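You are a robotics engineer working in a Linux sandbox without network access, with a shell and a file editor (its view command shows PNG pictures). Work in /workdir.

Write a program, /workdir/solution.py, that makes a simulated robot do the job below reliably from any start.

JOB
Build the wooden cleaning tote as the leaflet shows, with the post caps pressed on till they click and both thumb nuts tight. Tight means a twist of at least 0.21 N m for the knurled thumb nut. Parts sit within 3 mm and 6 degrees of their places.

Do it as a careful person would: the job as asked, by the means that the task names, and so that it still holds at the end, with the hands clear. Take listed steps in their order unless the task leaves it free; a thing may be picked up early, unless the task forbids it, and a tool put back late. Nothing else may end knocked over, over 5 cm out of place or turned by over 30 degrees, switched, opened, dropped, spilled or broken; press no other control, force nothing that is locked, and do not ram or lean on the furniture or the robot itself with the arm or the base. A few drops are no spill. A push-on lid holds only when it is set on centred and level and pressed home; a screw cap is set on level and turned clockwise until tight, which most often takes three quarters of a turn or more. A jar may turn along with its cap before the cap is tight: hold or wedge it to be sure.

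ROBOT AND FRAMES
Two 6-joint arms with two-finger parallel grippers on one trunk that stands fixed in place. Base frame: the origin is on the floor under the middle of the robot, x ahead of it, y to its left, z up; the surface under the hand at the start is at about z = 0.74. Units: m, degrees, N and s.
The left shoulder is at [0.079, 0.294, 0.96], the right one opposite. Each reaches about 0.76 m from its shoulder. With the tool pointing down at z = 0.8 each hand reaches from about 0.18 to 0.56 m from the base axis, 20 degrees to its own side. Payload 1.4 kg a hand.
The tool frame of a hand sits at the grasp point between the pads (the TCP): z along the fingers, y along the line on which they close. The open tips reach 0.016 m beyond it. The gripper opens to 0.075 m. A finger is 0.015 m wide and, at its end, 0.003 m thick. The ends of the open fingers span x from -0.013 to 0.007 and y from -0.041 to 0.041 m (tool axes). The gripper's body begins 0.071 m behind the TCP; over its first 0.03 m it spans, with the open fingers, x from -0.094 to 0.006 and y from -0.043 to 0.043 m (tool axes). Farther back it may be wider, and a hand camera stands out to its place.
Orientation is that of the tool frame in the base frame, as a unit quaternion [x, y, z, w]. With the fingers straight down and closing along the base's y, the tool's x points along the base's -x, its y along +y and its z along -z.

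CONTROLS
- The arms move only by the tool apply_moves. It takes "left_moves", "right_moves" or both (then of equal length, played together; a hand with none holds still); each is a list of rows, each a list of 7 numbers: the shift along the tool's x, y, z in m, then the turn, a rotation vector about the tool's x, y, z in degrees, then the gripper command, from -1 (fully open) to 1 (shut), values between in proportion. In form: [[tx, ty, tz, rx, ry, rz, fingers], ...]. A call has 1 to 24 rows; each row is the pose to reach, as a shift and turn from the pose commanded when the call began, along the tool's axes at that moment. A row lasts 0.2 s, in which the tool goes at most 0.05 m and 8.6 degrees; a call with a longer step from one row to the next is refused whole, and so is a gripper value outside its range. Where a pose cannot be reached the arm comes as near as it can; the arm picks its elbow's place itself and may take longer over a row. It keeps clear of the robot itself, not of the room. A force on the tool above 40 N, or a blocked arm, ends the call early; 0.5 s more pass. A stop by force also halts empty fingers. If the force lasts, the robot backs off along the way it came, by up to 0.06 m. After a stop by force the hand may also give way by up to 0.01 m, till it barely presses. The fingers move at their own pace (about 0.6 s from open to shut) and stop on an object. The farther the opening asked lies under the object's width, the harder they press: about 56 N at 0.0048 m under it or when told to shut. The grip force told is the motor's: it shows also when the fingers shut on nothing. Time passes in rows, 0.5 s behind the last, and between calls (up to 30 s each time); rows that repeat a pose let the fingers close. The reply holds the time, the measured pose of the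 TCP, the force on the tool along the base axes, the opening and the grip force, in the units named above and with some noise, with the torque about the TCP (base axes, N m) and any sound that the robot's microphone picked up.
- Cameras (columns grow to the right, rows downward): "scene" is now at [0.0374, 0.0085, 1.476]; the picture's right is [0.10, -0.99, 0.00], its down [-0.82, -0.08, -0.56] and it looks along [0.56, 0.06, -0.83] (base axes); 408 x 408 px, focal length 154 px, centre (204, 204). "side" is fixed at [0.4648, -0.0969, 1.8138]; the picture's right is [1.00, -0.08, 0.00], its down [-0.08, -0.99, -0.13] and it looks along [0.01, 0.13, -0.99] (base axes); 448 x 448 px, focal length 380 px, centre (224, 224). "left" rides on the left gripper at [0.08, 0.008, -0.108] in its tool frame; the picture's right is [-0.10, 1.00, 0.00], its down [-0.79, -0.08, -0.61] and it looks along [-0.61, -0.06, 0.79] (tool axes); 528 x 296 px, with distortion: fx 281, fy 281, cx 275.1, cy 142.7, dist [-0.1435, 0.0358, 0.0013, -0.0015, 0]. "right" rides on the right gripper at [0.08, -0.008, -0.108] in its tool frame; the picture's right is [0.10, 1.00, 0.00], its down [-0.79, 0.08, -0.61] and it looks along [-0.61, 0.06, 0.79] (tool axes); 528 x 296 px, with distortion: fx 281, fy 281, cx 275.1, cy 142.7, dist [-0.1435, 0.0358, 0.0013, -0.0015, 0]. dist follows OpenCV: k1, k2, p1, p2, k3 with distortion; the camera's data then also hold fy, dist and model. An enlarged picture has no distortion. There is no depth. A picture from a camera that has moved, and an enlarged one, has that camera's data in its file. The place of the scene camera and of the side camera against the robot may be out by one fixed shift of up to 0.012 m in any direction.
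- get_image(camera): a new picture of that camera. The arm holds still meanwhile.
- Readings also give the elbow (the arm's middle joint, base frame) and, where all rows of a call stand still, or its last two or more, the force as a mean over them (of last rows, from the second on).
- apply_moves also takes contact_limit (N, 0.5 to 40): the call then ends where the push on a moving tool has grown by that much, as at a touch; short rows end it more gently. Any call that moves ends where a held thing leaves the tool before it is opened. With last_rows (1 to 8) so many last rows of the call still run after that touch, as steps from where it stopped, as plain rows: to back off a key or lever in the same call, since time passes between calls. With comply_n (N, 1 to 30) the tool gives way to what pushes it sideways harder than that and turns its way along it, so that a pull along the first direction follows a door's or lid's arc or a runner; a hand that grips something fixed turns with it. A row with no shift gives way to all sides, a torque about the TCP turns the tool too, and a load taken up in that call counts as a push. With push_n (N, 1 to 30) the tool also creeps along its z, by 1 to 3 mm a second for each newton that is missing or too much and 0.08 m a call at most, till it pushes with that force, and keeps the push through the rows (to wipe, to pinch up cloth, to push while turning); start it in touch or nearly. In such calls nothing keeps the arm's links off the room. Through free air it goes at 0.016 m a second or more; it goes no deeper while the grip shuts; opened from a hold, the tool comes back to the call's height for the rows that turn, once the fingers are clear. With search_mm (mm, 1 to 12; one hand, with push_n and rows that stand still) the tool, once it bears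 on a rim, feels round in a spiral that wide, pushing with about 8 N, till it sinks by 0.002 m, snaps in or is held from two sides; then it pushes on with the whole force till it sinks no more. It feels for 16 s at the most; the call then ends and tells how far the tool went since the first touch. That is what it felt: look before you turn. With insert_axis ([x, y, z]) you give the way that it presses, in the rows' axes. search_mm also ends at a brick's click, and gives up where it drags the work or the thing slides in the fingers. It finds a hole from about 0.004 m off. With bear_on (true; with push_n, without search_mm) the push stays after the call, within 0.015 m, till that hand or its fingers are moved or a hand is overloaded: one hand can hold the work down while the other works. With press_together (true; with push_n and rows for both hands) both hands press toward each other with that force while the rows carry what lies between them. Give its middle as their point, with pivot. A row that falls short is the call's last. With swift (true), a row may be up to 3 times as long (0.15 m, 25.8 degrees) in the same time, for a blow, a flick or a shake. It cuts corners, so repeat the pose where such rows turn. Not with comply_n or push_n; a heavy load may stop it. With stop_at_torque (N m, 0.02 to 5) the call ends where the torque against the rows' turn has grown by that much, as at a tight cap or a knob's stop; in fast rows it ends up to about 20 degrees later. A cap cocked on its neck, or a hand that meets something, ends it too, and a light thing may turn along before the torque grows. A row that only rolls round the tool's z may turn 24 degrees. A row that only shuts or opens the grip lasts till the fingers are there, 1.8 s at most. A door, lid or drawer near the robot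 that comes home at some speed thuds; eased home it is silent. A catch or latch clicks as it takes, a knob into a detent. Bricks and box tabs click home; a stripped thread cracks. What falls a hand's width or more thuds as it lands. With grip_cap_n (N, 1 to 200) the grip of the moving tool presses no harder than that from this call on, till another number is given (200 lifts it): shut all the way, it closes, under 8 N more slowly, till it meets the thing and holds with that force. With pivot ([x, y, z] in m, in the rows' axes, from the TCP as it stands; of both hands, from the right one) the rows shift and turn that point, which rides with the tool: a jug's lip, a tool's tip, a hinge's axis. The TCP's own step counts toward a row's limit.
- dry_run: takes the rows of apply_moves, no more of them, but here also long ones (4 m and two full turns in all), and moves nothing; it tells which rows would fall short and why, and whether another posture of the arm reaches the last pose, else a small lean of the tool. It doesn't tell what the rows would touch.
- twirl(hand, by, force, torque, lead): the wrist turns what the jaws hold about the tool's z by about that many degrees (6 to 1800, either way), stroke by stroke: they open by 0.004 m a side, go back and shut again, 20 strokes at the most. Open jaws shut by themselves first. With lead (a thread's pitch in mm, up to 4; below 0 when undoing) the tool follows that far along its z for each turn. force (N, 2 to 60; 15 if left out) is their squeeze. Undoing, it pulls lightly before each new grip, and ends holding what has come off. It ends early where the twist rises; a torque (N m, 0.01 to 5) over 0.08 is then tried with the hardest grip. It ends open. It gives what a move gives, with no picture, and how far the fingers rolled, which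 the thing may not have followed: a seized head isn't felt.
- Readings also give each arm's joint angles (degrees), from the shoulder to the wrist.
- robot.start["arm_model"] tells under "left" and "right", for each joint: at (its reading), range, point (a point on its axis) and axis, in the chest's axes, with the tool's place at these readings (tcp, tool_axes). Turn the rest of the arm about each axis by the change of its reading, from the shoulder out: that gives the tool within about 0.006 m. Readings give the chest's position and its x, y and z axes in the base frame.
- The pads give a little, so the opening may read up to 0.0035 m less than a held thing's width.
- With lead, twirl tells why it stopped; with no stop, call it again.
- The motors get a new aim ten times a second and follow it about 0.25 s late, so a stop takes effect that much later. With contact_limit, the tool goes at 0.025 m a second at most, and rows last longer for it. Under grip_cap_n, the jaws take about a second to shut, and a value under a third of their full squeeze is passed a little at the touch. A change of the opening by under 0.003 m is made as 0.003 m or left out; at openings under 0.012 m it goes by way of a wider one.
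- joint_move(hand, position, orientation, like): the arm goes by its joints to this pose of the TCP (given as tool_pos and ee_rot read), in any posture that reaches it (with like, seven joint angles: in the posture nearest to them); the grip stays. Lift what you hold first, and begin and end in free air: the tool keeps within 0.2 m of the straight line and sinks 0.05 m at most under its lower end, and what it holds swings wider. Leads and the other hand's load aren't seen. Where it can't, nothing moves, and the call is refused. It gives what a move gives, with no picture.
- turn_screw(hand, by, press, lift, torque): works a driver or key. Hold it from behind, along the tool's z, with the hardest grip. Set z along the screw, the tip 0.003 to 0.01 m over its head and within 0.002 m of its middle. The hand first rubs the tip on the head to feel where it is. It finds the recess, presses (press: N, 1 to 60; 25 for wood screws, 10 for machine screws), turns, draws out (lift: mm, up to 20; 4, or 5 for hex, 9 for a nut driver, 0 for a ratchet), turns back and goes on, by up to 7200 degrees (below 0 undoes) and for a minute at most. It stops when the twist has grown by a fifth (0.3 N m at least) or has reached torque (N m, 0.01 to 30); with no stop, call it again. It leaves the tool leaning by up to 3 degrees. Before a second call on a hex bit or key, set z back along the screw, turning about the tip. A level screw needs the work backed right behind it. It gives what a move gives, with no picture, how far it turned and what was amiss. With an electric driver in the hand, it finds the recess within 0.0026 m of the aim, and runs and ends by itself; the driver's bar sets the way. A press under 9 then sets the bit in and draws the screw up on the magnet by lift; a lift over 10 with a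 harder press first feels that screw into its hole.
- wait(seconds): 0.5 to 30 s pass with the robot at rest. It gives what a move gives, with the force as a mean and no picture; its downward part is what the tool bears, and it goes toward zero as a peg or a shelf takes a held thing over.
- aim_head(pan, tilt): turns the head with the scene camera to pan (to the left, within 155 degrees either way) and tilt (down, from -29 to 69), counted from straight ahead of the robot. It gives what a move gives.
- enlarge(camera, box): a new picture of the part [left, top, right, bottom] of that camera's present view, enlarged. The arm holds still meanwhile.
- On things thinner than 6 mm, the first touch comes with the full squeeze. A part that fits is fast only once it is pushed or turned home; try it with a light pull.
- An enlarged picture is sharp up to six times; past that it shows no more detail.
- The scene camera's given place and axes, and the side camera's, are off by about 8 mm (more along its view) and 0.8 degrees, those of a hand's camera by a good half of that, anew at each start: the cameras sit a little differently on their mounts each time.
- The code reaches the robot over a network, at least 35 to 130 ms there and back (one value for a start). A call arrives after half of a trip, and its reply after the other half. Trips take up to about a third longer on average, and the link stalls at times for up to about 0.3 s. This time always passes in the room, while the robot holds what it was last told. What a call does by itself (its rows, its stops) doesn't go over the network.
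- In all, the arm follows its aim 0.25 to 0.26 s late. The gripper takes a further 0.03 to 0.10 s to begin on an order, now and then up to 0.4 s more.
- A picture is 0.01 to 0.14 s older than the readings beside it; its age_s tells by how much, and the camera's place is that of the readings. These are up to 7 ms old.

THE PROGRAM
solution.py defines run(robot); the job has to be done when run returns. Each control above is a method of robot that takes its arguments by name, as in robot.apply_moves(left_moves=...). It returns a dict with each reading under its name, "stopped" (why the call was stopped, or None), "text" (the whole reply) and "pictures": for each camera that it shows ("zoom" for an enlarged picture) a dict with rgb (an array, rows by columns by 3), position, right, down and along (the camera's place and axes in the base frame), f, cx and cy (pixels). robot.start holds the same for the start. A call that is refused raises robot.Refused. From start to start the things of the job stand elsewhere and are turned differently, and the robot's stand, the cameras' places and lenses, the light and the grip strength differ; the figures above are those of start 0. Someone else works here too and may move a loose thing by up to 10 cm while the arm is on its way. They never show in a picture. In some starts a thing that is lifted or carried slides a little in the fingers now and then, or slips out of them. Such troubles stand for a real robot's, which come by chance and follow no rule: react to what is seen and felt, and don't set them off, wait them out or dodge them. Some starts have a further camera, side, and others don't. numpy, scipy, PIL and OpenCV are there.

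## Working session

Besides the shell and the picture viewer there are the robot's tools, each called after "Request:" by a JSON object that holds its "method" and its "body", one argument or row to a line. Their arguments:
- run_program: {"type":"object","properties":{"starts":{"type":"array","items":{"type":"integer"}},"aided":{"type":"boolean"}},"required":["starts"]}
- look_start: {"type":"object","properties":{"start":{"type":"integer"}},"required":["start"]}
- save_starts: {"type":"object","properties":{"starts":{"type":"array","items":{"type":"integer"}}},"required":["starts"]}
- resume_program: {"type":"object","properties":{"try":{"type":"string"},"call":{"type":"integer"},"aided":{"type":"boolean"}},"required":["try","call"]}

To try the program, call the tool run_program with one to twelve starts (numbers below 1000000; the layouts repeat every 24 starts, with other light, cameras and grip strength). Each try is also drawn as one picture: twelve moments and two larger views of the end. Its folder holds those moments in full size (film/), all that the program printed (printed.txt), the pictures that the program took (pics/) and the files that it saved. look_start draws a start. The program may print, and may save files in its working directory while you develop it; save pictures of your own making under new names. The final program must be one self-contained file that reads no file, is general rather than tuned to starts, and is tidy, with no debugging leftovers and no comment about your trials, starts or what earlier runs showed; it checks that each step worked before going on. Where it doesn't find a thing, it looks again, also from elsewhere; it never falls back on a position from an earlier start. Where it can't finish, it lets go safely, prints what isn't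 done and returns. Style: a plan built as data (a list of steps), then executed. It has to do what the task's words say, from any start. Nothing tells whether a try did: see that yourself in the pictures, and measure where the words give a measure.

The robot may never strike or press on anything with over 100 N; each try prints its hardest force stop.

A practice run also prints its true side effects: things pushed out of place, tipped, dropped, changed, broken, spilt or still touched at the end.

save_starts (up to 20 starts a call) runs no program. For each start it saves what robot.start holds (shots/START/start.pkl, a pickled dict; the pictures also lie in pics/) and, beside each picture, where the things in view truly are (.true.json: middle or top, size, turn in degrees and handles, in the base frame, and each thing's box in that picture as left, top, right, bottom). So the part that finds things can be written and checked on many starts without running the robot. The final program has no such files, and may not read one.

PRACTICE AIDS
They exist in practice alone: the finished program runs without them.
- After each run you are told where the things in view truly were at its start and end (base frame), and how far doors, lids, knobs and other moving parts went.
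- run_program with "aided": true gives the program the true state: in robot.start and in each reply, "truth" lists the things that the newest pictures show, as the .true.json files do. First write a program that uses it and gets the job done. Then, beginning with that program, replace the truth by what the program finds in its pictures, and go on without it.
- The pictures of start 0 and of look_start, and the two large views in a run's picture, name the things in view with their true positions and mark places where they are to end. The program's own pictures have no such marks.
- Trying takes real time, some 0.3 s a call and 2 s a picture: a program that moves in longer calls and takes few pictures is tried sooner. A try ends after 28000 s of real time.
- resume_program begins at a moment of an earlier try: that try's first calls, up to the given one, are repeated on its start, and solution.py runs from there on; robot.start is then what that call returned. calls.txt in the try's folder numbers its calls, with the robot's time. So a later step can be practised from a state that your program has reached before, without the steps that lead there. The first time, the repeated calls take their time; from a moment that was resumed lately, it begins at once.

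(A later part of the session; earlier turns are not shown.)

```bash
cd /workdir && cat src/60_choose.py
```

```text
# ----------------------------------------------------------------- choices

def hold(tilt, pad, lowest):
    """The tool's pose on a part: a point (x, z) of the pads on the part's axis, the fingertips at a height."""
    T = pointing(np.zeros(3), 0, tilt * DEG) @ shift(-pad[0] * MM, 0, -pad[1] * MM)
    tips = apply(T, np.array([(7, 0, 16), (-4, 0, 15)]) * MM)
    return raised(T, lowest * MM - tips[:, 2].min())


def turns(count):
    return turn("z", np.arange(count) * 2 * np.pi / count)


def tilt_cost(holds):
    return (np.arccos(np.clip(-holds[:, 2, 2], -1, 1)) / (30 * DEG)) ** 2


def rolls(kind, rim):
    """Holds, with their landings, that move an overturned cap or nut as it lies or roll it towards upright.

    The hand cannot lean through a full quarter turn over the table, so the part tips the last degrees by itself.
    """
    rests = [rest.T for rest in KINDS[kind].rests]
    for after, before in zip(rests, rests[1:]):
        rolled = raised(after, 1.2 * MM) @ turn("y", 9 * DEG)
        for yaw, tilt, landing in ((0, -36, rolled), (180, 45, rolled), (0, 0, before)):
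            grasp = pose(rot=before[:3, :3].T) @ pointing(np.zeros(3), yaw * DEG, tilt * DEG) @ shift(-MM, 0, -10 * MM)
            yield raised(grasp, rim * MM), inverse(rests[0]) @ landing


class Handling:
    """How a kind of part is taken and put in.  Sizes are given in mm.

    The first `exact` holds serve for assembly, the rest for moving it about; each has a landing, the pose
    in which it sets the part down as seen from the upright one.  Entry is the height over its seat at which
    the part meets its opening, release the greatest at which it may be let go.
    """

    def __init__(self, width, opening, lift, entry, release, symmetry, two_sided, holds, exact, rolling=()):
        self.width, self.opening, self.lift, self.entry, self.release = np.array(
            [width, opening, lift, entry, release]) * MM
        self.turns = turns(symmetry)
        self.alike = np.concatenate([self.turns, self.turns @ turn("x", np.pi)]) if two_sided else self.turns
        self.holds, self.landings = np.swapaxes([(T, np.eye(4)) for T in holds] + list(rolling), 0, 1)
        self.exact = exact


TILTS = (0, 15, -15, 30, -28, 42)
# Tilts, and places along a panel from which the hand's camera still sees its lower corner.
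PANEL_HOLDS = ((0, -8), (8, -10), (15, -16), (30, -25), (-15, 0), (-30, 0))
HANDLING = {
    "post": Handling(24, 46, 50, 87, 8, 4, True, [hold(t, (-3, 2), 12) for t in (0, 15, 30, -15)]
                     + [hold(t, (1, 9), 16) for t in (45, 60, -30, -45)], 4),
    "panel": Handling(4, 24, 85, 75, 52, 2, False,
                      [shift(x * MM) @ hold(t, (-3, 2), 13) for t, x in PANEL_HOLDS], 6),
    "cap": Handling(28, 50, 45, 7, 7, 24, False, [hold(t, (0, 9), -8) for t in TILTS], 2, rolls("cap", -2)),
    "nut": Handling(28, 50, 45, 9.5, 8, 24, False, [hold(t, (0, 9), -5) for t in TILTS], 2, rolls("nut", 1.5)),
    "bar": Handling(26, 48, 45, 25, 8, 2, True,
                    [shift(x) @ hold(t, (0, 9), -4.5) for x in (0, -0.04, 0.04, -0.06) for t in TILTS], 3),
}
PILLAR_OPENING, RAIL_OPENING = 0.04, 0.029
# From this height over its grasp the hand looks at a thing.
HOVER = 0.045
# How much the fingers open to let go where there is little room.
SLACK = 0.016
STROKE_STEP, SHORTEST_STROKE = 7.5 * DEG, 6
# Costs: of a grasp that is worth making room for, and of having no way to go on.
AWKWARD, DEAD_END = 5, 12
# Turns of the tool about its pads, for parts that it cannot meet squarely; they turn along as the fingers shut.
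SKEWS = np.array([shift(z=9 * MM) @ turn("x", a * DEG) @ turn("z", b * DEG) @ shift(z=-9 * MM)
                  for a in (0, -8, 8) for b in (0, -13, 13)])

# A way to carry a part: its grasp (the tool in the part's frame) and the hold that this amounts to.
Carry = namedtuple("Carry", "cost arm thing grasp hold")
NO_CARRY = Carry(np.inf, None, None, None, None)
# A way to move a fixture: its grasp, the poses that it passes, and the loose parts in its way.
Haul = namedtuple("Haul", "cost arm grasp path blockers")


def outline(shape, T):
    """Points round the area that a shape covers, seen from above; T may be a stack of poses."""
    (x0, y0, _), (x1, y1, _) = shape.bounds()
    corners = np.array([(x0, y0, 0), (x1, y0, 0), (x1, y1, 0), (x0, y1, 0)])
    return apply(T, np.linspace(corners, np.roll(corners, -1, 0), 8, endpoint=False).reshape(-1, 3))[..., :2]


class Ground:
    """A map of the distance to the nearest of some convex areas, and to the table's edge if that is given."""

    CORNER, CELL = np.array([0.0, -0.8]), 2 * MM

    def __init__(self, areas, table_edges=None):
        free = np.ones((800, 450), np.uint8)
        if table_edges is not None:
            places = np.stack(np.meshgrid(np.arange(450), np.arange(800)), -1) * self.CELL + self.CORNER
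            free[(places @ table_edges[:, :2].T + table_edges[:, 2]).max(-1) > 0.02] = 0
        for points in areas:
            cv2.fillConvexPoly(free, cv2.convexHull(self.cells(points.reshape(-1, 2))), 0)
        self.distances = cv2.distanceTransform(free, cv2.DIST_L2, 5) * self.CELL

    def cells(self, points):
        return np.round((points - self.CORNER) / self.CELL).astype(np.int32)

    def clearance(self, points):
        """The least distance over the last but one axis of the points."""
        cells = np.clip(self.cells(points), 0, (449, 799))
        return self.distances[cells[..., 1], cells[..., 0]].min(-1)


def grid(xs, ys, yaws):
    """Poses on the table, by place and heading."""
    x, y = np.meshgrid(xs, ys)
    return shift(x.reshape(-1, 1), y.reshape(-1, 1)) @ turn("z", np.asarray(yaws))


class Planner:
    """Chooses arms, grasps and places by the effort that they take.

    Areas in `reserved` are kept free, and grasps in `setbacks` have failed before.
    """

    def __init__(self, world, arms):
        self.world, self.arms = world, arms
        self.reserved, self.setbacks = [], []

    @contextmanager
    def keeping_free(self, area):
        self.reserved.append(area)
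        try:
            yield
        finally:
            self.reserved.pop()

    def qualms(self, side, T):
        """A cost for each earlier failure of an arm at about these tool poses; the third rules them out."""
        count = sum((norm(T[..., :3, 3] - U[:3, 3]) < 0.025) & ((T * U)[..., :3, :3].sum((-1, -2)) > 2.85)
                    for failed, U in self.setbacks if failed == side)
        return np.where(count < 3, 1.5 * count, np.inf)

    def loose(self, kind=None, colour=None):
        """The known parts that are still to be put in; one whose colour has not been seen may have any."""
        return [t for t in self.world.things if t.kind in HANDLING and t.known() and t.parent is not self.world.base
                and kind in (None, t.kind) and (colour is None or t.colour in (None, colour))]

    def strewn(self):
        return [part for part in self.loose() if part.parent is self.world.table]

    def stuck(self, seat):
        """The loose parts that have stopped on their way into a seat."""
        place = (self.world.fixture(seat).world() @ seat.T)[:2, 3]
        return [part for part in self.loose(seat.kind) if norm(part.world()[:2, 3] - place) < 0.01]

    def picks(self, arm, thing, skews=SKEWS[:1], where=None, but=(), extra=()):
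        """For each hold the least effort of taking a part, best with the camera on it, and the grasp for that.

        The part may be thought elsewhere, some things away, and extra (shape, pose) obstacles there.
        """
        way, where = HANDLING[thing.kind], self.world.squared(thing) if where is None else where
        T = where @ way.alike[:, None] @ way.holds[:, None, None] @ skews
        square = np.broadcast_to((np.abs(T[..., :1, 2, 1]) < 0.12) & (T[..., :1, 2, 2] < -0.4), T.shape[:3])
        tips = apply(T, np.vstack(finger_points(FINGER_BACK[1:2], way.opening)) * MM)[..., 2].min(-1)
        T = raised(T, np.maximum(self.world.table.world()[2, 3] + 2.2 * MM - tips, 0))
        space = Space(self.world, arm.tool, way.opening, but=[thing, *but])
        space.obstacles += extra
        cost = np.full(square.shape, np.inf)
        cost[square] = space.effort(T[square], np.array([0, 0.2, 0.5, 1]) * way.lift)
        ok = np.isfinite(cost)
        cost[ok] += 2 * space.hides(where[:3, 3], (raised(T[ok], HOVER) @ arm.mount)[:, :3, 3])
        cost = (cost + self.qualms(arm.side, T) + 15 * norm(skews[:, :3, :3] - np.eye(3)).sum(1)).reshape(len(T), -1)
        best = T.reshape(len(T), -1, 4, 4)[np.arange(len(T)), cost.argmin(1)]
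        return cost.min(1) + tilt_cost(way.holds) + 15 * np.abs(way.holds[:, 0, 3]), inverse(where) @ best

    def easiest_pick(self, part, **supposing):
        options = [Carry(cost, arm, part, grasp, None) for arm in self.arms
                   for cost, grasp in zip(*self.picks(arm, part, SKEWS, **supposing))]
        return min(options, key=lambda carry: carry.cost)

    def hemmed_in(self, seats, place, margin, but=()):
        """The parts that would be harder to take by a margin, were the base at a place and some seats filled."""
        base, parts = self.world.base, self.strewn()
        away = [*parts, base, *self.world.children(base)]
        tote = [(self.world.whole(base), place)] + [(KINDS[seat.kind].shape, place @ seat.T) for seat in seats]
        near = [part for part in parts if norm(part.world()[:2, 3] - place[:2, 3]) < 0.33]
        return [part for part in near if self.easiest_pick(part, but=away, extra=tote).cost
                > margin + self.easiest_pick(part, but=[*parts, *but]).cost]

    def hindrance(self, part, bearable):
        """What has to make way for a part that is too hard to take, if any helps, and the area that the hand needs."""
        base, place, cost = self.world.base, part.world()[:2, 3], self.easiest_pick(part).cost
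        near = sorted((t for t in self.strewn() if t is not part and norm(t.world()[:2, 3] - place) < 0.2),
                      key=lambda t: norm(t.world()[:2, 3] - place))
        tote = [base, *self.world.children(base)]
        for groups in ([[t] for t in near], [near, tote], [near + tote]) if cost > bearable else ():
            options = [(self.easiest_pick(part, but=group), group[0]) for group in groups if group]
            carry, thing = min(options, key=lambda option: option[0].cost, default=(NO_CARRY, None))
            if carry.cost < cost - AWKWARD / 2:
                space = carry.arm.space(HANDLING[part.kind].opening)
                centres = space.centres(backward(carry.arm.side, part.world() @ carry.grasp))
                return thing, centres[centres[:, 2] < TABLE_Z + 0.2, :2]
        return None, None

    def placings(self, arm, seat, holds, part=None):
        """For each hold the least effort of putting a part in its seat, and the turn in the seat for that."""
        way = HANDLING[seat.kind]
        place, grasps = self.world.fixture(seat).world() @ seat.T, way.turns[None] @ holds[:, None]
        space = Space(self.world, arm.tool, way.width + np.array([0, SLACK]), but=[part, *self.stuck(seat)])
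        top = way.entry + 0.025
        cost = np.maximum(space.effort(place @ grasps, np.linspace(way.release, top, 4), 0.012),
                          np.min([space.reach(place @ offsets[0] @ grasps, [top]) for offsets in seat.ways_in], 0) / 2)
        cost += np.minimum(space.effort(place @ grasps, [8 * MM], 0.012), 1)
        if seat.kind == "nut":
            spans = np.array([[len(self.stroke(arm, seat, T))] for T in holds])
            cost += np.where(spans < SHORTEST_STROKE, np.inf, 0.4 * np.maximum(2 * SHORTEST_STROKE - spans, 0))
        return cost.min(1), way.turns[cost.argmin(1)]

    def seat_costs(self, arm, seat):
        way = HANDLING[seat.kind]
        return np.r_[self.placings(arm, seat, way.holds[:way.exact])[0], np.full(len(way.holds) - way.exact, np.inf)]

    def carry(self, seat, parts):
        """The easiest way to bring one of some parts straight to a seat."""
        found = [NO_CARRY]
        for arm in self.arms:
            placing = self.seat_costs(arm, seat)
            for thing in parts if np.isfinite(placing).any() else ():
                picking, grasps = self.picks(arm, thing)
                k = np.argmin(picking + placing)
                found.append(Carry(picking[k] + placing[k], arm, thing, grasps[k], HANDLING[seat.kind].holds[k]))
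        return min(found, key=lambda carry: carry.cost)

    def spots(self, thing):
        """Free poses on the table for a part, by place and by twelve headings, and a cost for their lack of room."""
        others = [footprint(t) for t in self.world.things if t.known() and t is not thing and t.kind != "stand"
                  and not isinstance(t.parent, Tool)]
        ground = Ground(others + self.reserved, self.world.table_edges)
        T = grid(np.arange(0.27, 0.59, 0.02), np.arange(-0.56, 0.57, 0.025), np.arange(12) * 30 * DEG)
        room = ground.clearance(outline(thing.shape, T))
        cost = np.where(room > 0.022, 2 * np.maximum(1 - room / 0.06, 0) ** 2, np.inf)
        some = np.isfinite(cost).any(1)
        return self.world.table.world() @ T[some] @ KINDS[thing.kind].rests[0].T, cost[some]

    def going_on(self, thing, spot, later):
        """The effort of taking a part on from where it comes to rest; `later` has each arm's further cost by hold."""
        rest = nearest_rest(thing.kind, spot)
        where = self.world.table.world() @ planar(spot @ inverse(rest.T)) @ rest.T
        upright = rest is KINDS[thing.kind].rests[0]
        return min(DEAD_END, *((self.picks(arm, thing, where=where)[0] + (later[arm] if upright else 0)).min()
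                               for arm in self.arms))

    def ferry(self, thing, seat=None, held=None):
        """A way to set a part on a free spot from which it can go on to a seat, and its pose there."""
        way = HANDLING[thing.kind]
        spots, spot_costs = self.spots(thing)
        onward, later, options = np.full(spot_costs.shape, np.inf), {}, []
        for arm in self.arms:
            space = arm.space(way.opening, [thing])
            reach = np.array([space.reach(spots @ T, (0, way.lift)) for T in way.landings @ way.holds])
            later[arm] = self.seat_costs(arm, seat) if seat else np.where(np.arange(len(reach)) < way.exact, 0, np.inf)
            onward = np.minimum(onward, (reach + (later[arm] + tilt_cost(way.holds))[:, None, None]).min(0))
            if held is None:
                options += [(Carry(cost, arm, thing, grasp, T), landing, costs) for cost, grasp, T, landing, costs
                            in zip(*self.picks(arm, thing, SKEWS), way.holds, way.landings, reach) if np.isfinite(cost)]
            elif held is arm:
                T = inverse(thing.T)
                landing = way.landings[(way.holds * T)[:, :3, :3].sum((1, 2)).argmax()]
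                options.append((Carry(0, arm, thing, T, T), landing, space.reach(spots @ landing @ T, (0, way.lift))))
        step = max(1, 12 // len(way.turns))
        onward = np.minimum(np.min([np.roll(onward, k, 1) for k in range(0, 12, step)], 0), DEAD_END)
        spot_costs = spot_costs + 2 * norm(spots[..., :2, 3] - thing.world()[:2, 3])
        guesses = np.array([carry.cost + costs for carry, _, costs in options] + [spot_costs + np.inf])
        guesses += spot_costs + onward
        best, best_spot = NO_CARRY, None
        for _ in range(40):
            k, *at = np.unravel_index(guesses.argmin(), guesses.shape)
            if guesses.min() >= best.cost - 0.2:
                break
            carry, spot = options[k][0], spots[tuple(at)] @ options[k][1]
            space = Space(self.world, carry.arm.tool, way.opening, but=[thing])
            setting = space.effort((spot @ carry.hold)[None], (0, way.lift / 2, way.lift))[0]
            going_on = self.going_on(thing, spot, later)
            cost = carry.cost + spot_costs[tuple(at)] + setting + going_on
            if cost < best.cost:
                best, best_spot = carry._replace(cost=cost), spot
            around = norm(spots[:, 0, :2, 3] - spot[:2, 3]) < 0.04
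            guesses[:, around] += min(max(going_on - onward[tuple(at)], 0), 1)
            guesses[k, around, at[1]] += 1
        return best, best_spot

    def share_out(self, seat, panels):
        """The panel for a seat that leaves the others easy to put in: not every seat allows the hold for a far one."""
        seats = [seat] + [other for other in SEATS if other.colour == seat.colour and other is not seat
                          and not self.world.occupant(other)][:len(panels) - 1]
        costs = [[min(self.carry(each, [panel]).cost, DEAD_END) ** 2 for panel in panels] for each in seats]
        return panels[linear_sum_assignment(costs)[1][0]]

    def supply(self, seat, parts):
        """The easiest way to get one of some parts to a seat: a carry, and a spot if it goes by way of one."""
        if seat.kind == "panel":
            return self.carry(seat, [self.share_out(seat, parts)]), None
        options = [(self.carry(seat, parts), None)]
        if options[0][0].cost > 2:
            options += [self.ferry(part, seat) for part in parts]
        return min(options, key=lambda option: option[0].cost + 0.8 * (option[1] is not None))

    def haul(self, fixture, goal, grasps, opening, handle=None):
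        """The easiest way to move the base or the rack along the table to a goal."""
        world, start = self.world, fixture.world()
        path = np.array([between(start, goal, share) for share in np.linspace(0, 1, 9)])
        fixed = [t for t in world.things if t.known() and t.kind in ("base", "rack", "leaflet") and t is not fixture]
        swept = outline(fixture.shape, path)
        room = Ground([footprint(t) for t in fixed]).clearance(swept)
        if room.min() < min(0.02, room[0] - 3 * MM, room[-1] - 3 * MM) or room[1:].min() <= 0:
            return Haul(np.inf, None, None, path, [])
        lane, here = Ground([swept[k:k + 2] for k in range(8)]), Ground(swept[:1])
        blockers = [t for t in self.strewn()
                    if lane.clearance(footprint(t)) < np.clip(here.clearance(footprint(t)) - 3 * MM, MM, 0.018)]
        found = []
        for arm in self.arms:
            space = arm.space(opening, [handle])
            cost = np.max([space.reach(T @ grasps, (0, 0.04)) for T in path[::2]], 0) + tilt_cost(grasps)
            cost += self.qualms(arm.side, start @ grasps)
            easy = np.argsort(cost)[:12]
            cost = cost[easy] + space.effort(start @ grasps[easy], (0, 0.02, 0.04, 0.06), 0.01)
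            found.append(Haul(cost.min() / 2 + 1.5 * len(blockers), arm, grasps[easy[cost.argmin()]], path, blockers))
        return min(found, key=lambda haul: haul.cost)

    def best_haul(self, fixture, goals, costs, *how):
        """Tries the goals from the cheapest on, while a better sum may still come."""
        best = Haul(np.inf, None, None, None, [])
        for k in np.argsort(costs)[:150]:
            if costs[k] >= best.cost:
                break
            haul = self.haul(fixture, goals[k], *how)
            if haul.cost + costs[k] < best.cost:
                best = haul._replace(cost=haul.cost + costs[k])
        if best.arm is None:
            raise DeadEnd(f"there is no way to move the {fixture.kind}")
        return best

    def reach_costs(self, arm, kind, poses, heights, seat=None):
        """The least strain of holding a part at each of some poses; over a seat, the base must leave the hand room."""
        way, hand = HANDLING[kind], hand_balls(arm.side, HANDLING[kind].width)
        grasps = (way.turns[::1 + len(way.turns) // 20, None] @ way.holds[:way.exact]).reshape(-1, 4, 4)
        costs = tilt_cost(grasps)
        if seat:
            centres = apply(raised(seat.T @ grasps, way.release), hand[:, :3])
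            costs += cramped(np.array([(self.world.base.shape.distance(c) - hand[:, 3]).min() for c in centres]), 0.012)
        return (arm.space().reach(poses[:, None] @ grasps, heights) + costs).min(1)

    def work_costs(self, poses, seats):
        """How hard it is to fill the seats with the base at each of some poses."""
        total = np.zeros(len(poses))
        for seat in reversed(seats):
            ok, way, costs = np.isfinite(total), HANDLING[seat.kind], []
            parts = np.array([t.world() for t in self.loose(seat.kind, seat.colour)]).reshape(-1, 4, 4)
            for arm in self.arms:
                away = np.isinf(self.reach_costs(arm, seat.kind, parts, (0,))).mean() if len(parts) else 0
                fetching = (np.inf if away > 0.8 else 8 * away) if seat.kind == "panel" else away
                placing = self.reach_costs(arm, seat.kind, poses[ok] @ seat.T, (0, way.entry + 0.03), seat)
                costs.append(fetching + placing)
            total[ok] += np.min(costs, 0)
        return total

    def base_haul(self, seats):
        """How to bring the base to where the arms can work on it; None if it stands well."""
        world, start = self.world, self.world.base.world()
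        goals = world.table.world() @ grid(np.arange(0.32, 0.5, 0.015), np.arange(-0.22, 0.23, 0.02),
                                           heading(start) + np.arange(-90, 91, 15) * DEG).reshape(-1, 4, 4)
        fixed = [footprint(t) for t in world.things if t.known() and t.kind in ("rack", "leaflet")]
        room = Ground(fixed + self.reserved, world.table_edges).clearance(outline(world.base.shape, goals))
        goals, room = goals[room > 0.022], room[room > 0.022]
        costs = self.work_costs(goals, seats) + 3 * np.maximum(1 - room / 0.05, 0) ** 2
        costs += 3 * norm(goals[:, :2, 3] - start[:2, 3]) + 0.5 * np.abs(wrap(heading(goals) - heading(start)))
        grasps = np.concatenate([shift(x * MM, y * MM) @ turns(12) @ hold(tilt, (-3, 2), 124)
                                 for x, y in MIDDLES for tilt in (0, 15, 30, 45, 60)])
        haul = self.best_haul(world.base, goals, costs, grasps, PILLAR_OPENING)
        in_the_way = Ground(self.reserved[1:]).clearance(outline(world.base.shape, start)) < 0.015
        if in_the_way or haul.cost + 1 < self.work_costs(start[None], seats)[0]:
            trapped = self.hemmed_in([seat for seat in seats if seat.kind == "post"], haul.path[-1], AWKWARD / 2)
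            return haul._replace(blockers=haul.blockers + [part for part in trapped if part not in haul.blockers])
        return None

    def rack_haul(self, seat=None):
        """How to move the rack by one of its panels; None if all are within reach, in a hold that a seat allows."""
        rack, way = self.world.rack, HANDLING["panel"]
        panels, start = self.world.children(rack), rack.world()
        moves = grid(np.arange(-0.2, 0.06, 0.0125), np.arange(-0.08, 0.081, 0.02), np.arange(-10, 11, 10) * DEG)
        goals = (shift(*start[:3, 3]) @ moves @ pose(rot=start[:3, :3])).reshape(-1, 4, 4)
        goals = np.concatenate([start[None], goals])
        costs = np.min([np.max([self.reach_costs(arm, "panel", goals @ panel.seat, (0, way.lift + 0.01), seat)
                                for panel in panels], 0) for arm in self.arms], 0)
        nearest = np.min([(goals @ panel.seat)[:, 0, 3] for panel in panels], 0)
        costs += 150 * np.maximum(0.238 - nearest, 0)
        if costs[0] < 2:
            return None, None
        room = Ground([], self.world.table_edges).clearance(np.clip(outline(rack.shape, goals), (0.27, -1), (0.58, 1)))
        costs = np.where(room > 0.015, costs + 12 * norm(goals[:, :2, 3] - start[:2, 3]), np.inf)
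        costs += 3 * np.abs(wrap(heading(goals) - heading(start)))
        handle = min(panels, key=lambda panel: abs(panel.world()[0, 3] - 0.29))
        grasps = (handle.T @ way.turns[:, None] @ way.holds).reshape(-1, 4, 4)
        return self.best_haul(rack, goals, costs, grasps, way.opening, handle), handle

    def rack_return(self, home):
        """How to push the empty rack back to where it stood, by a pair of its rails."""
        steps = np.arange(-2, 3) * 0.0125
        moves = grid(steps, steps, np.arange(-8, 9, 8) * DEG).reshape(-1, 4, 4)
        costs = 100 * norm(moves[:, :2, 3]) + 3 * np.abs(heading(moves))
        goals = shift(*home[:3, 3]) @ moves @ pose(rot=home[:3, :3])
        grasps = np.concatenate([shift(0, y * MM) @ turns(2) @ hold(tilt, (0, 9), 15)
                                 for y in RACK_SLOTS for tilt in TILTS[:5]])
        return self.best_haul(self.world.rack, goals, costs, grasps, RAIL_OPENING)

    def stroke(self, arm, seat, hold):
        """The longest run of clockwise turns about a nut's seat that an arm can make with a hold."""
        base, way, offsets = self.world.base, HANDLING["nut"], turns(round(2 * np.pi / STROKE_STEP))[::-1]
        T = base.world() @ seat.T @ offsets @ hold
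        space = Space(self.world, arm.tool, way.opening, but=[base, arm.load(), *self.world.children(base)])
        easy, open_above = space.effort(T, (0, way.entry)) < 1.5, space.effort(T, [way.entry + 0.025]) < 3
        spans = [np.roll(easy, -k).argmin() * open_above[k] for k in range(len(T))]
        return np.roll(offsets, -np.argmax(spans), 0)[:max(spans)]

    def views(self, arm, point):
        """Tool poses from which the hand's camera sees a point, with their effort."""
        T = np.concatenate([pointing(point, np.arange(24) * 15 * DEG, tilt * DEG)
                            @ shift(distance * np.sin(angle) - 0.08, 0, 0.108 - distance * np.cos(angle))
                            for tilt in (-20, 0, 15, 30) for distance in (0.27, 0.34) for angle in (0.35, 0.55)])
        cost = arm.space(FULL_GAP).effort(T, wanted=0.06) + 20 * np.maximum(TABLE_Z + 0.16 - T[:, 2, 3], 0)
        back = inverse(self.world.stand.world())
        cost[STAND.hides((back @ T @ arm.mount)[:, :3, 3], apply(back, point), 0.01)] = np.inf
        return T[cost < 2.5], cost[cost < 2.5]
```

```bash
cd /workdir && cat > tmp/crop.py <<'E'
import sys,cv2,glob,numpy as np
d=sys.argv[1]
fs=sorted(glob.glob(d+'/film/*.png'))
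ims=[]
for f in fs:
    im=cv2.imread(f); h,w=im.shape[:2]
    c=im[int(h*.33):int(h*.70), int(w*.12):int(w*.88)]
    c=cv2.resize(c,(640,int(640*c.shape[0]/c.shape[1])),interpolation=cv2.INTER_CUBIC)
    cv2.putText(c,f.split('/')[-1],(4,16),0,.55,(0,255,255),1)
    ims.append(c)
rows=[np.hstack(ims[i:i+3]) for i in range(0,12,3)]
cv2.imwrite(sys.argv[2],np.vstack(rows))
E
python3 tmp/crop.py runs/037_start308 tmp/a308.png; python3 tmp/crop.py runs/037_start311 tmp/a311.png
```

```text
(no output)
```

View /workdir/tmp/a308.png

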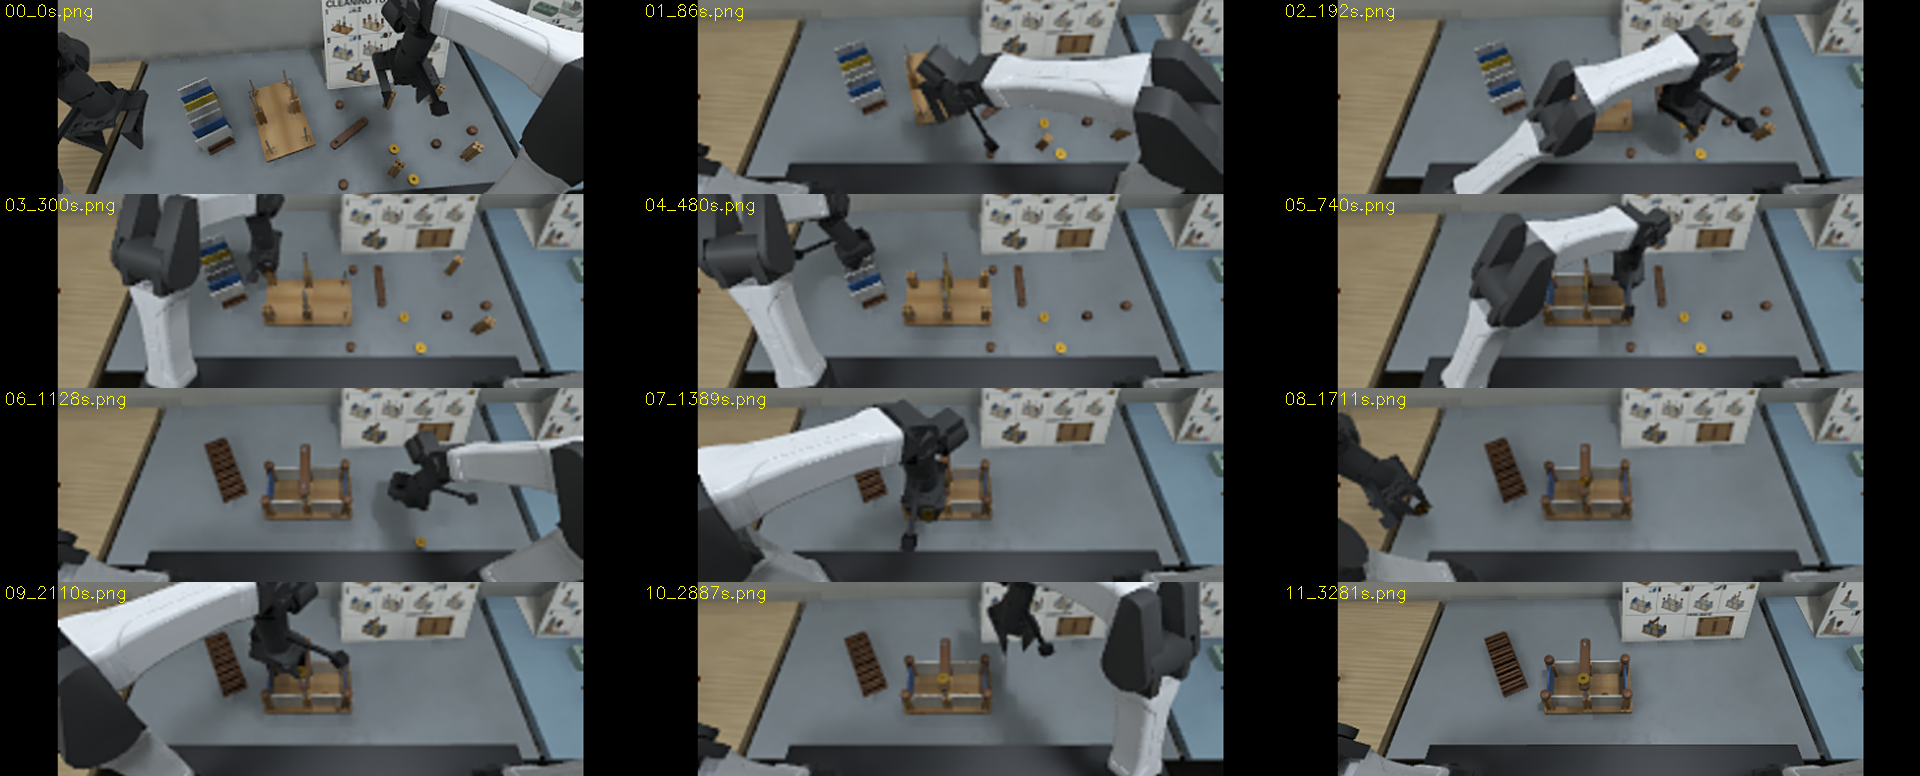

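View /workdir/tmp/a311.png

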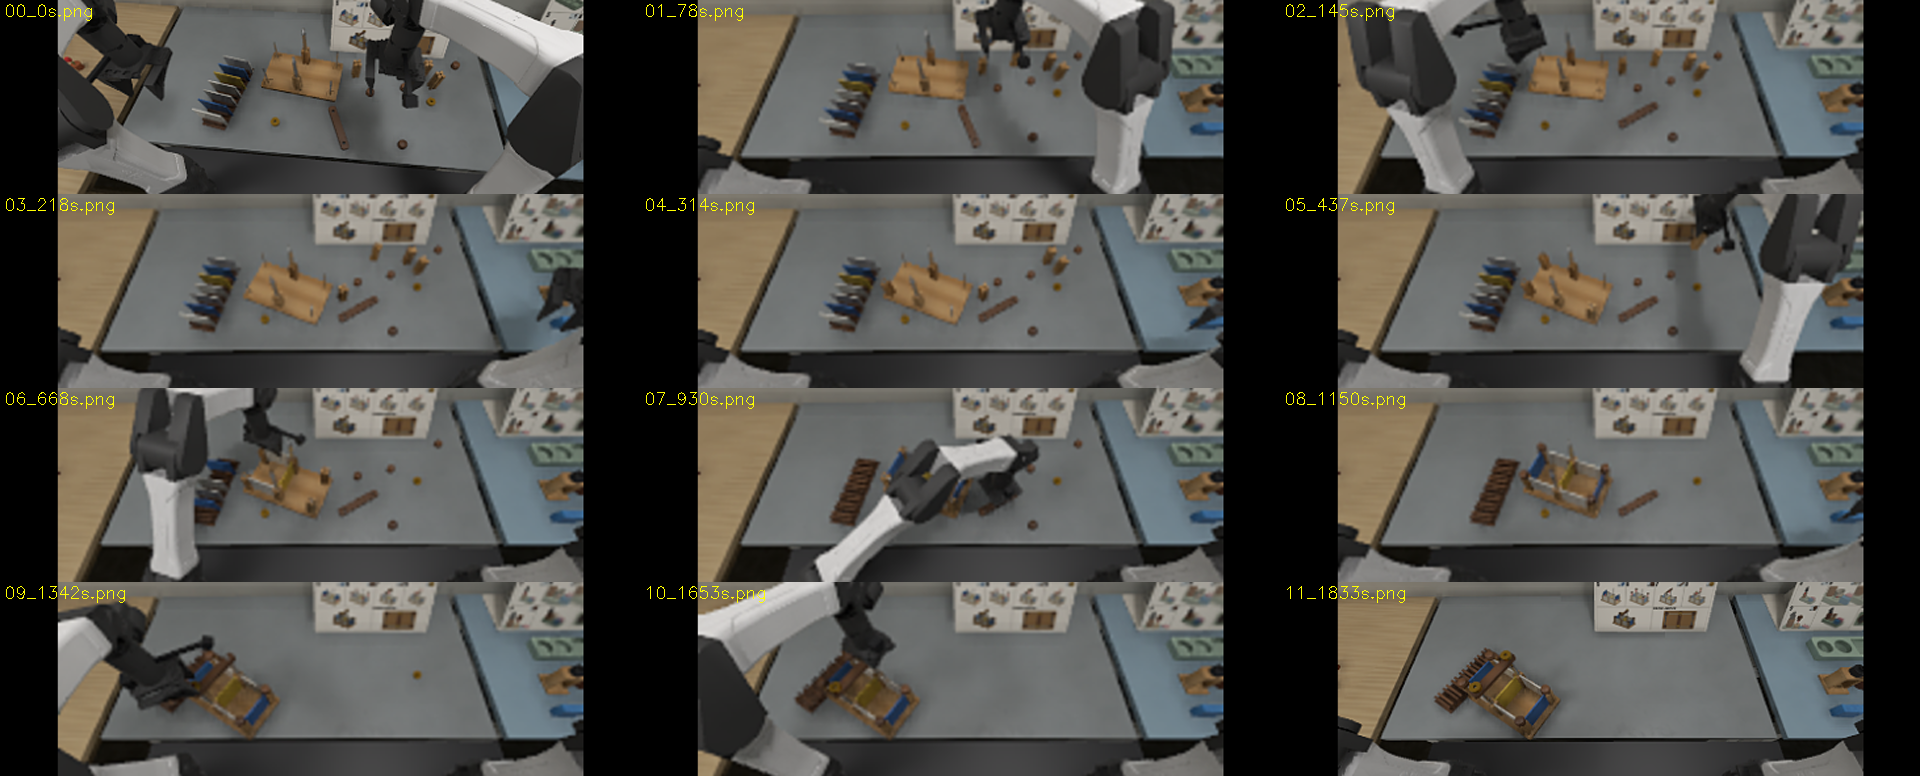

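```bash
cd /workdir && awk '$2>1180 && $2<1345' runs/037_start311/calls.txt | cut -c1-100 | tr '\n' ';' | cut -c1-5000; echo; ls runs/037_start311/pics | sed -n '1,6p'; cat src/50_arm.py
```

```text
779 1180.4 s apply_moves;780 1181.1 s apply_moves;781 1181.9 s apply_moves;782 1182.7 s apply_moves;783 1183.4 s apply_moves;784 1184.8 s apply_moves;785 1186.2 s apply_moves;786 1190.0 s apply_moves;787 1191.3 s apply_moves;788 1192.7 s apply_moves;789 1193.7 s apply_moves;790 1194.6 s apply_moves;791 1196.6 s apply_moves;792 1196.7 s enlarge;793 1203.1 s apply_moves;794 1203.2 s get_image;795 1204.3 s enlarge;796 1205.3 s apply_moves;797 1208.1 s apply_moves;798 1208.8 s apply_moves;799 1209.6 s apply_moves;800 1210.6 s apply_moves;801 1210.7 s enlarge;802 1213.0 s apply_moves;803 1213.0 s enlarge;804 1217.4 s apply_moves;805 1217.5 s get_image;806 1218.2 s enlarge;807 1220.2 s apply_moves;808 1221.0 s apply_moves;809 1222.0 s apply_moves;810 1222.8 s apply_moves;811 1222.8 s enlarge;812 1224.3 s apply_moves;813 1225.1 s apply_moves;814 1226.5 s apply_moves;815 1231.9 s apply_moves;816 1233.8 s apply_moves;817 1234.8 s apply_moves;818 1236.0 s apply_moves;819 1241.4 s apply_moves;820 1243.3 s apply_moves;821 1244.1 s apply_moves;822 1244.2 s enlarge;823 1245.8 s apply_moves;824 1246.6 s apply_moves;825 1247.3 s apply_moves;826 1248.1 s apply_moves;827 1248.9 s apply_moves;828 1250.4 s apply_moves;829 1252.0 s apply_moves;830 1256.6 s apply_moves;831 1256.7 s enlarge;832 1256.7 s enlarge;833 1256.8 s enlarge;834 1256.9 s enlarge;835 1256.9 s enlarge;836 1257.0 s enlarge;837 1257.0 s enlarge;838 1257.1 s enlarge;839 1274.3 s apply_moves;840 1274.4 s get_image;841 1275.1 s enlarge;842 1276.9 s apply_moves;843 1277.7 s apply_moves;844 1278.7 s apply_moves;845 1278.7 s enlarge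;846 1280.3 s apply_moves;847 1281.1 s apply_moves;848 1281.9 s apply_moves;849 1282.7 s apply_moves;850 1283.4 s apply_moves;851 1284.2 s apply_moves;852 1285.6 s apply_moves;853 1289.3 s apply_moves;854 1293.1 s apply_moves;855 1298.5 s apply_moves;856 1300.5 s apply_moves;857 1301.2 s apply_moves;858 1302.6 s apply_moves;859 1303.8 s apply_moves;860 1304.7 s apply_moves;861 1306.3 s apply_moves;862 1311.9 s apply_moves;863 1315.7 s apply_moves;864 1315.8 s get_image;865 1316.5 s enlarge;866 1318.0 s apply_moves;867 1320.0 s apply_moves;868 1320.7 s apply_moves;869 1321.5 s apply_moves;870 1323.0 s apply_moves;871 1328.3 s apply_moves;872 1330.3 s apply_moves;873 1331.1 s apply_moves;874 1332.0 s apply_moves;875 1337.4 s apply_moves;876 1339.2 s apply_moves;877 1339.3 s enlarge;878 1340.7 s apply_moves;879 1341.5 s apply_moves;880 1343.0 s apply_moves;

000_left.json
000_left.png
000_right.json
000_right.png
000_scene.json
000_scene.png
# --------------------------------------------------------------------- arm

FULL_GAP = 0.075
PARKED = np.array([85, -3, 108, 75, 0, 0]) * DEG
FAST, STEADY, GENTLE = 0.15, 0.06, 0.025


class Arm:
    """Moves one arm and takes its pictures.  Poses are true ones unless they are called read or commanded."""

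    def __init__(self, robot, world, side):
        self.robot, self.world, self.side = robot, world, side
        self.reply = robot.start
        self.command = self.read()
        self.opening = self.gap()
        self.parked = self.snapped = False
        self.tool = Tool(world.belief, side, backward(side, self.command))
        self.mount = inverse(self.command) @ camera_pose(robot.start["pictures"][side])
        self.camera = Camera(world.belief, self.tool, self.mount, spread((3, 3, 5.5), 0.3))

    def read(self):
        turned = Rotation.from_quat(self.reply[self.side + "_ee_rot"]).as_matrix()
        return pose(self.reply[self.side + "_tool_pos"], turned)

    def gap(self):
        return self.reply[self.side + "_finger_gap"]

    def twist(self):
        """The torque about the vertical that resists a clockwise turn."""
        return self.reply[self.side + "_torque"][2]

    def load(self):
        return next(iter(self.world.children(self.tool)), None)

    def holds(self, width):
        return self.opening == 0 and abs(self.gap() - width) < min(4 * MM, 0.6 * width)

    def space(self, gap=None, but=()):
        return Space(self.world, self.tool, self.gap() if gap is None else gap, self.load(), but)

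    def aim(self, T):
        """What is read when the tool truly is at T."""
        q = backward(self.side, T)
        if not np.isfinite(q).all():
            raise OutOfReach("a place is out of reach")
        return forward(self.side, self.tool.as_read(q))

    def note(self, reply):
        self.reply, self.parked = reply, False
        self.snapped |= any(line.startswith("heard") and ("snap" in line or "click" in line)
                            for line in reply["text"].splitlines())
        q = backward(self.side, self.read())
        if np.isfinite(q).all():
            self.tool.moved(q)

    def send(self, commands, torque=None):
        """Plays a row for each commanded pose, and more rows where a step is too long for one.

        With a torque, the rows end where the twist has grown by that much; the result tells whether they did.
        """
        fingers = float(np.clip(1 - 2 * self.opening / FULL_GAP, -1, 1))
        options, poses = {"stop_at_torque": torque} if torque else {}, []
        for A, B in zip([self.command, *commands], commands):
            step = to_twist(inverse(A) @ B)
            count = 1 + int(max(norm(step[:3]) / 0.04, norm(step[3:]) / (7.6 * DEG)))
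            poses += [between(A, B, (k + 1) / count) for k in range(count)]
        for first in range(0, len(poses), 24):
            batch = poses[first:first + 24]
            twists = [to_twist(inverse(self.command) @ T) for T in batch]
            rows = [[*map(float, v[:3]), *map(float, v[3:] / DEG), fingers] for v in twists]
            self.note(self.robot.apply_moves(**{self.side + "_moves": rows}, **options))
            stop, short = self.reply["stopped"], "out of reach" in self.reply["text"]
            self.command = self.read() if stop or short else batch[-1]
            if stop and torque and "torque" in stop:
                return True
            if stop:
                raise (Trouble if "left the tool" in stop else Blocked)("the arm was " + stop)
            if short:
                raise OutOfReach("the arm is at the end of its reach")
        return False

    def follow(self, commands, speed):
        """Leads the command through some poses, at one speed in m/s or one for each, starting and ending gently."""
        commands = [self.command, *commands]
        legs = np.array([to_twist(inverse(A) @ B) for A, B in zip(commands, commands[1:])])
        lengths = np.maximum(norm(legs[:, :3]), 0.25 * norm(legs[:, 3:])) + 1e-9
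        marks = np.r_[0, np.cumsum(lengths / speed)]
        count = int(np.ceil(marks[-1] / 0.2)) + 2 * (lengths.sum() > 0.02)
        pace = np.minimum(np.minimum(np.arange(count) + 1, count - np.arange(count)), 3)
        places = np.interp(np.cumsum(pace) / pace.sum() * marks[-1], marks, np.arange(len(marks)))
        self.send([between(commands[k], commands[k + 1], t - k) for t in places for k in [min(int(t), len(legs) - 1)]])

    def keep_up(self, most):
        """Takes the push off and gives up if the hand trails its command by more than friction explains."""
        if norm(self.command[:3, 3] - self.read()[:3, 3] - 3 * MM * UP) > most:
            self.follow([self.read()], STEADY)
            raise Trouble("something holds the hand back")

    def swing(self, q):
        """Goes round all that is known to a posture, the slower the less room there is."""
        space = self.space(max(self.gap(), self.opening))
        route = space.route(self.tool.true(self.tool.q), q)
        postures = np.linspace(route[:-1], route[1:], 11, axis=1)[:, 1:].reshape(-1, 6)
        self.command = self.read()
        speeds = np.clip(4.5 * space.room(postures)[0], STEADY, FAST)
        self.follow(forward(self.side, self.tool.as_read(postures)), speeds)
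        self.keep_up(0.03)

    def travel(self, T):
        self.swing(self.tool.true(backward(self.side, self.aim(T))))

    def park(self):
        if not self.parked:
            self.swing(PARKED * (SIDES[self.side], 1, 1, 1, 1, 1))
            self.parked = True

    def glide(self, T, speed=STEADY):
        """Goes straight to T, by as much as the tool is away from it."""
        start = self.tool.world()
        self.command = self.read()
        self.follow([self.aim(between(start, T, share)) for share in (0.25, 0.5, 0.75, 1)], speed)

    def rise(self, height, speed=STEADY):
        """Goes straight up, as far as the arm reaches and no nearer to anything overhead."""
        poses, space = raised(self.tool.world(), np.linspace(0, height, 12)), self.space()
        room = space.room(backward(self.side, poses))[0]
        blocked = np.isinf(space.reach(poses)) | ((room < 4 * MM) & (room < np.maximum.accumulate(room) - 4 * MM))
        with suppress(OutOfReach):
            self.glide(poses[blocked[1:].argmax() if blocked[1:].any() else -1], speed)

    def miss(self, T, points):
        """How far points that ride with the tool are from where they would be with the tool at T."""
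        return apply(self.tool.world(), points) - apply(T, points)

    def settle(self, T, points, across, height, tries=6):
        """Works against sag and friction until the points are within the given distances of their places."""
        for _ in range(tries):
            miss = self.miss(T, points)
            if norm(miss[:, :2]).max() < across and np.abs(miss[:, 2]).max() < height:
                return True
            with suppress(OutOfReach):
                self.send([self.command @ from_twist(0.75 * to_twist(inverse(self.read()) @ self.aim(T)))])
            self.keep_up(0.022)
        return False

    def grip(self, opening):
        self.opening = opening
        self.send([self.command])

    def snap(self, box=None):
        if box is None:
            data = self.robot.get_image(camera=self.side)["pictures"][self.side]
        else:
            data = self.robot.enlarge(camera=self.side, box=[int(v) for v in box])["pictures"]["zoom"]
        self.tool.moved(backward(self.side, camera_pose(data) @ inverse(self.mount)))
        return Picture(data, self.camera)

    def look(self, around=None, radius=0.0):
        """A picture with the hand masked out, enlarged around a point if one is given."""
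        box = None
        if around is not None:
            lens = self.robot.start["pictures"][self.side]
            point = apply(inverse(self.camera.world()), around)
            size = np.array(lens["rgb"].shape[1::-1])
            half = size * np.clip(lens["f"] * radius / point[2] / size[1], 0.1, 0.5)
            middle = np.clip(point[:2] / point[2] * lens["f"] + (lens["cx"], lens["cy"]), half, size - half)
            box = np.r_[middle - half, middle + half]
        picture = self.snap(box)
        tips = np.vstack([FINGER_BACK[:3], FINGER_FRONT[:4]])
        roots = np.vstack([FINGER_BACK[2:], FINGER_FRONT[3:], FINGER_ROOT, [(7, 0, -13)]])
        body = np.array([(x, y, z) for x, z in ((-60, -25), (-40, -100)) for y in (-100, 100)])
        for points in finger_points(tips, self.gap()) + finger_points(roots, self.gap()) + [body]:
            picture.cover(apply(inverse(self.camera.T), points * MM))
        return picture

    def find_fingers(self):
        """Learns where the camera sits on the hand."""
        for opening, box in ((0.008, (140, 80, 410, 230)), (0.037, (140, 80, 410, 230)), (FULL_GAP, None)):
            self.grip(opening)
            picture = self.snap(box)
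            T, cov, _ = self.world.belief.relative(self.tool, self.camera)
            match = Fit(picture, fingers_shape(self.gap()), T, cov).best()
            if match and match.score > 0.6:
                self.world.belief.update(self.tool, self.camera, match)
```

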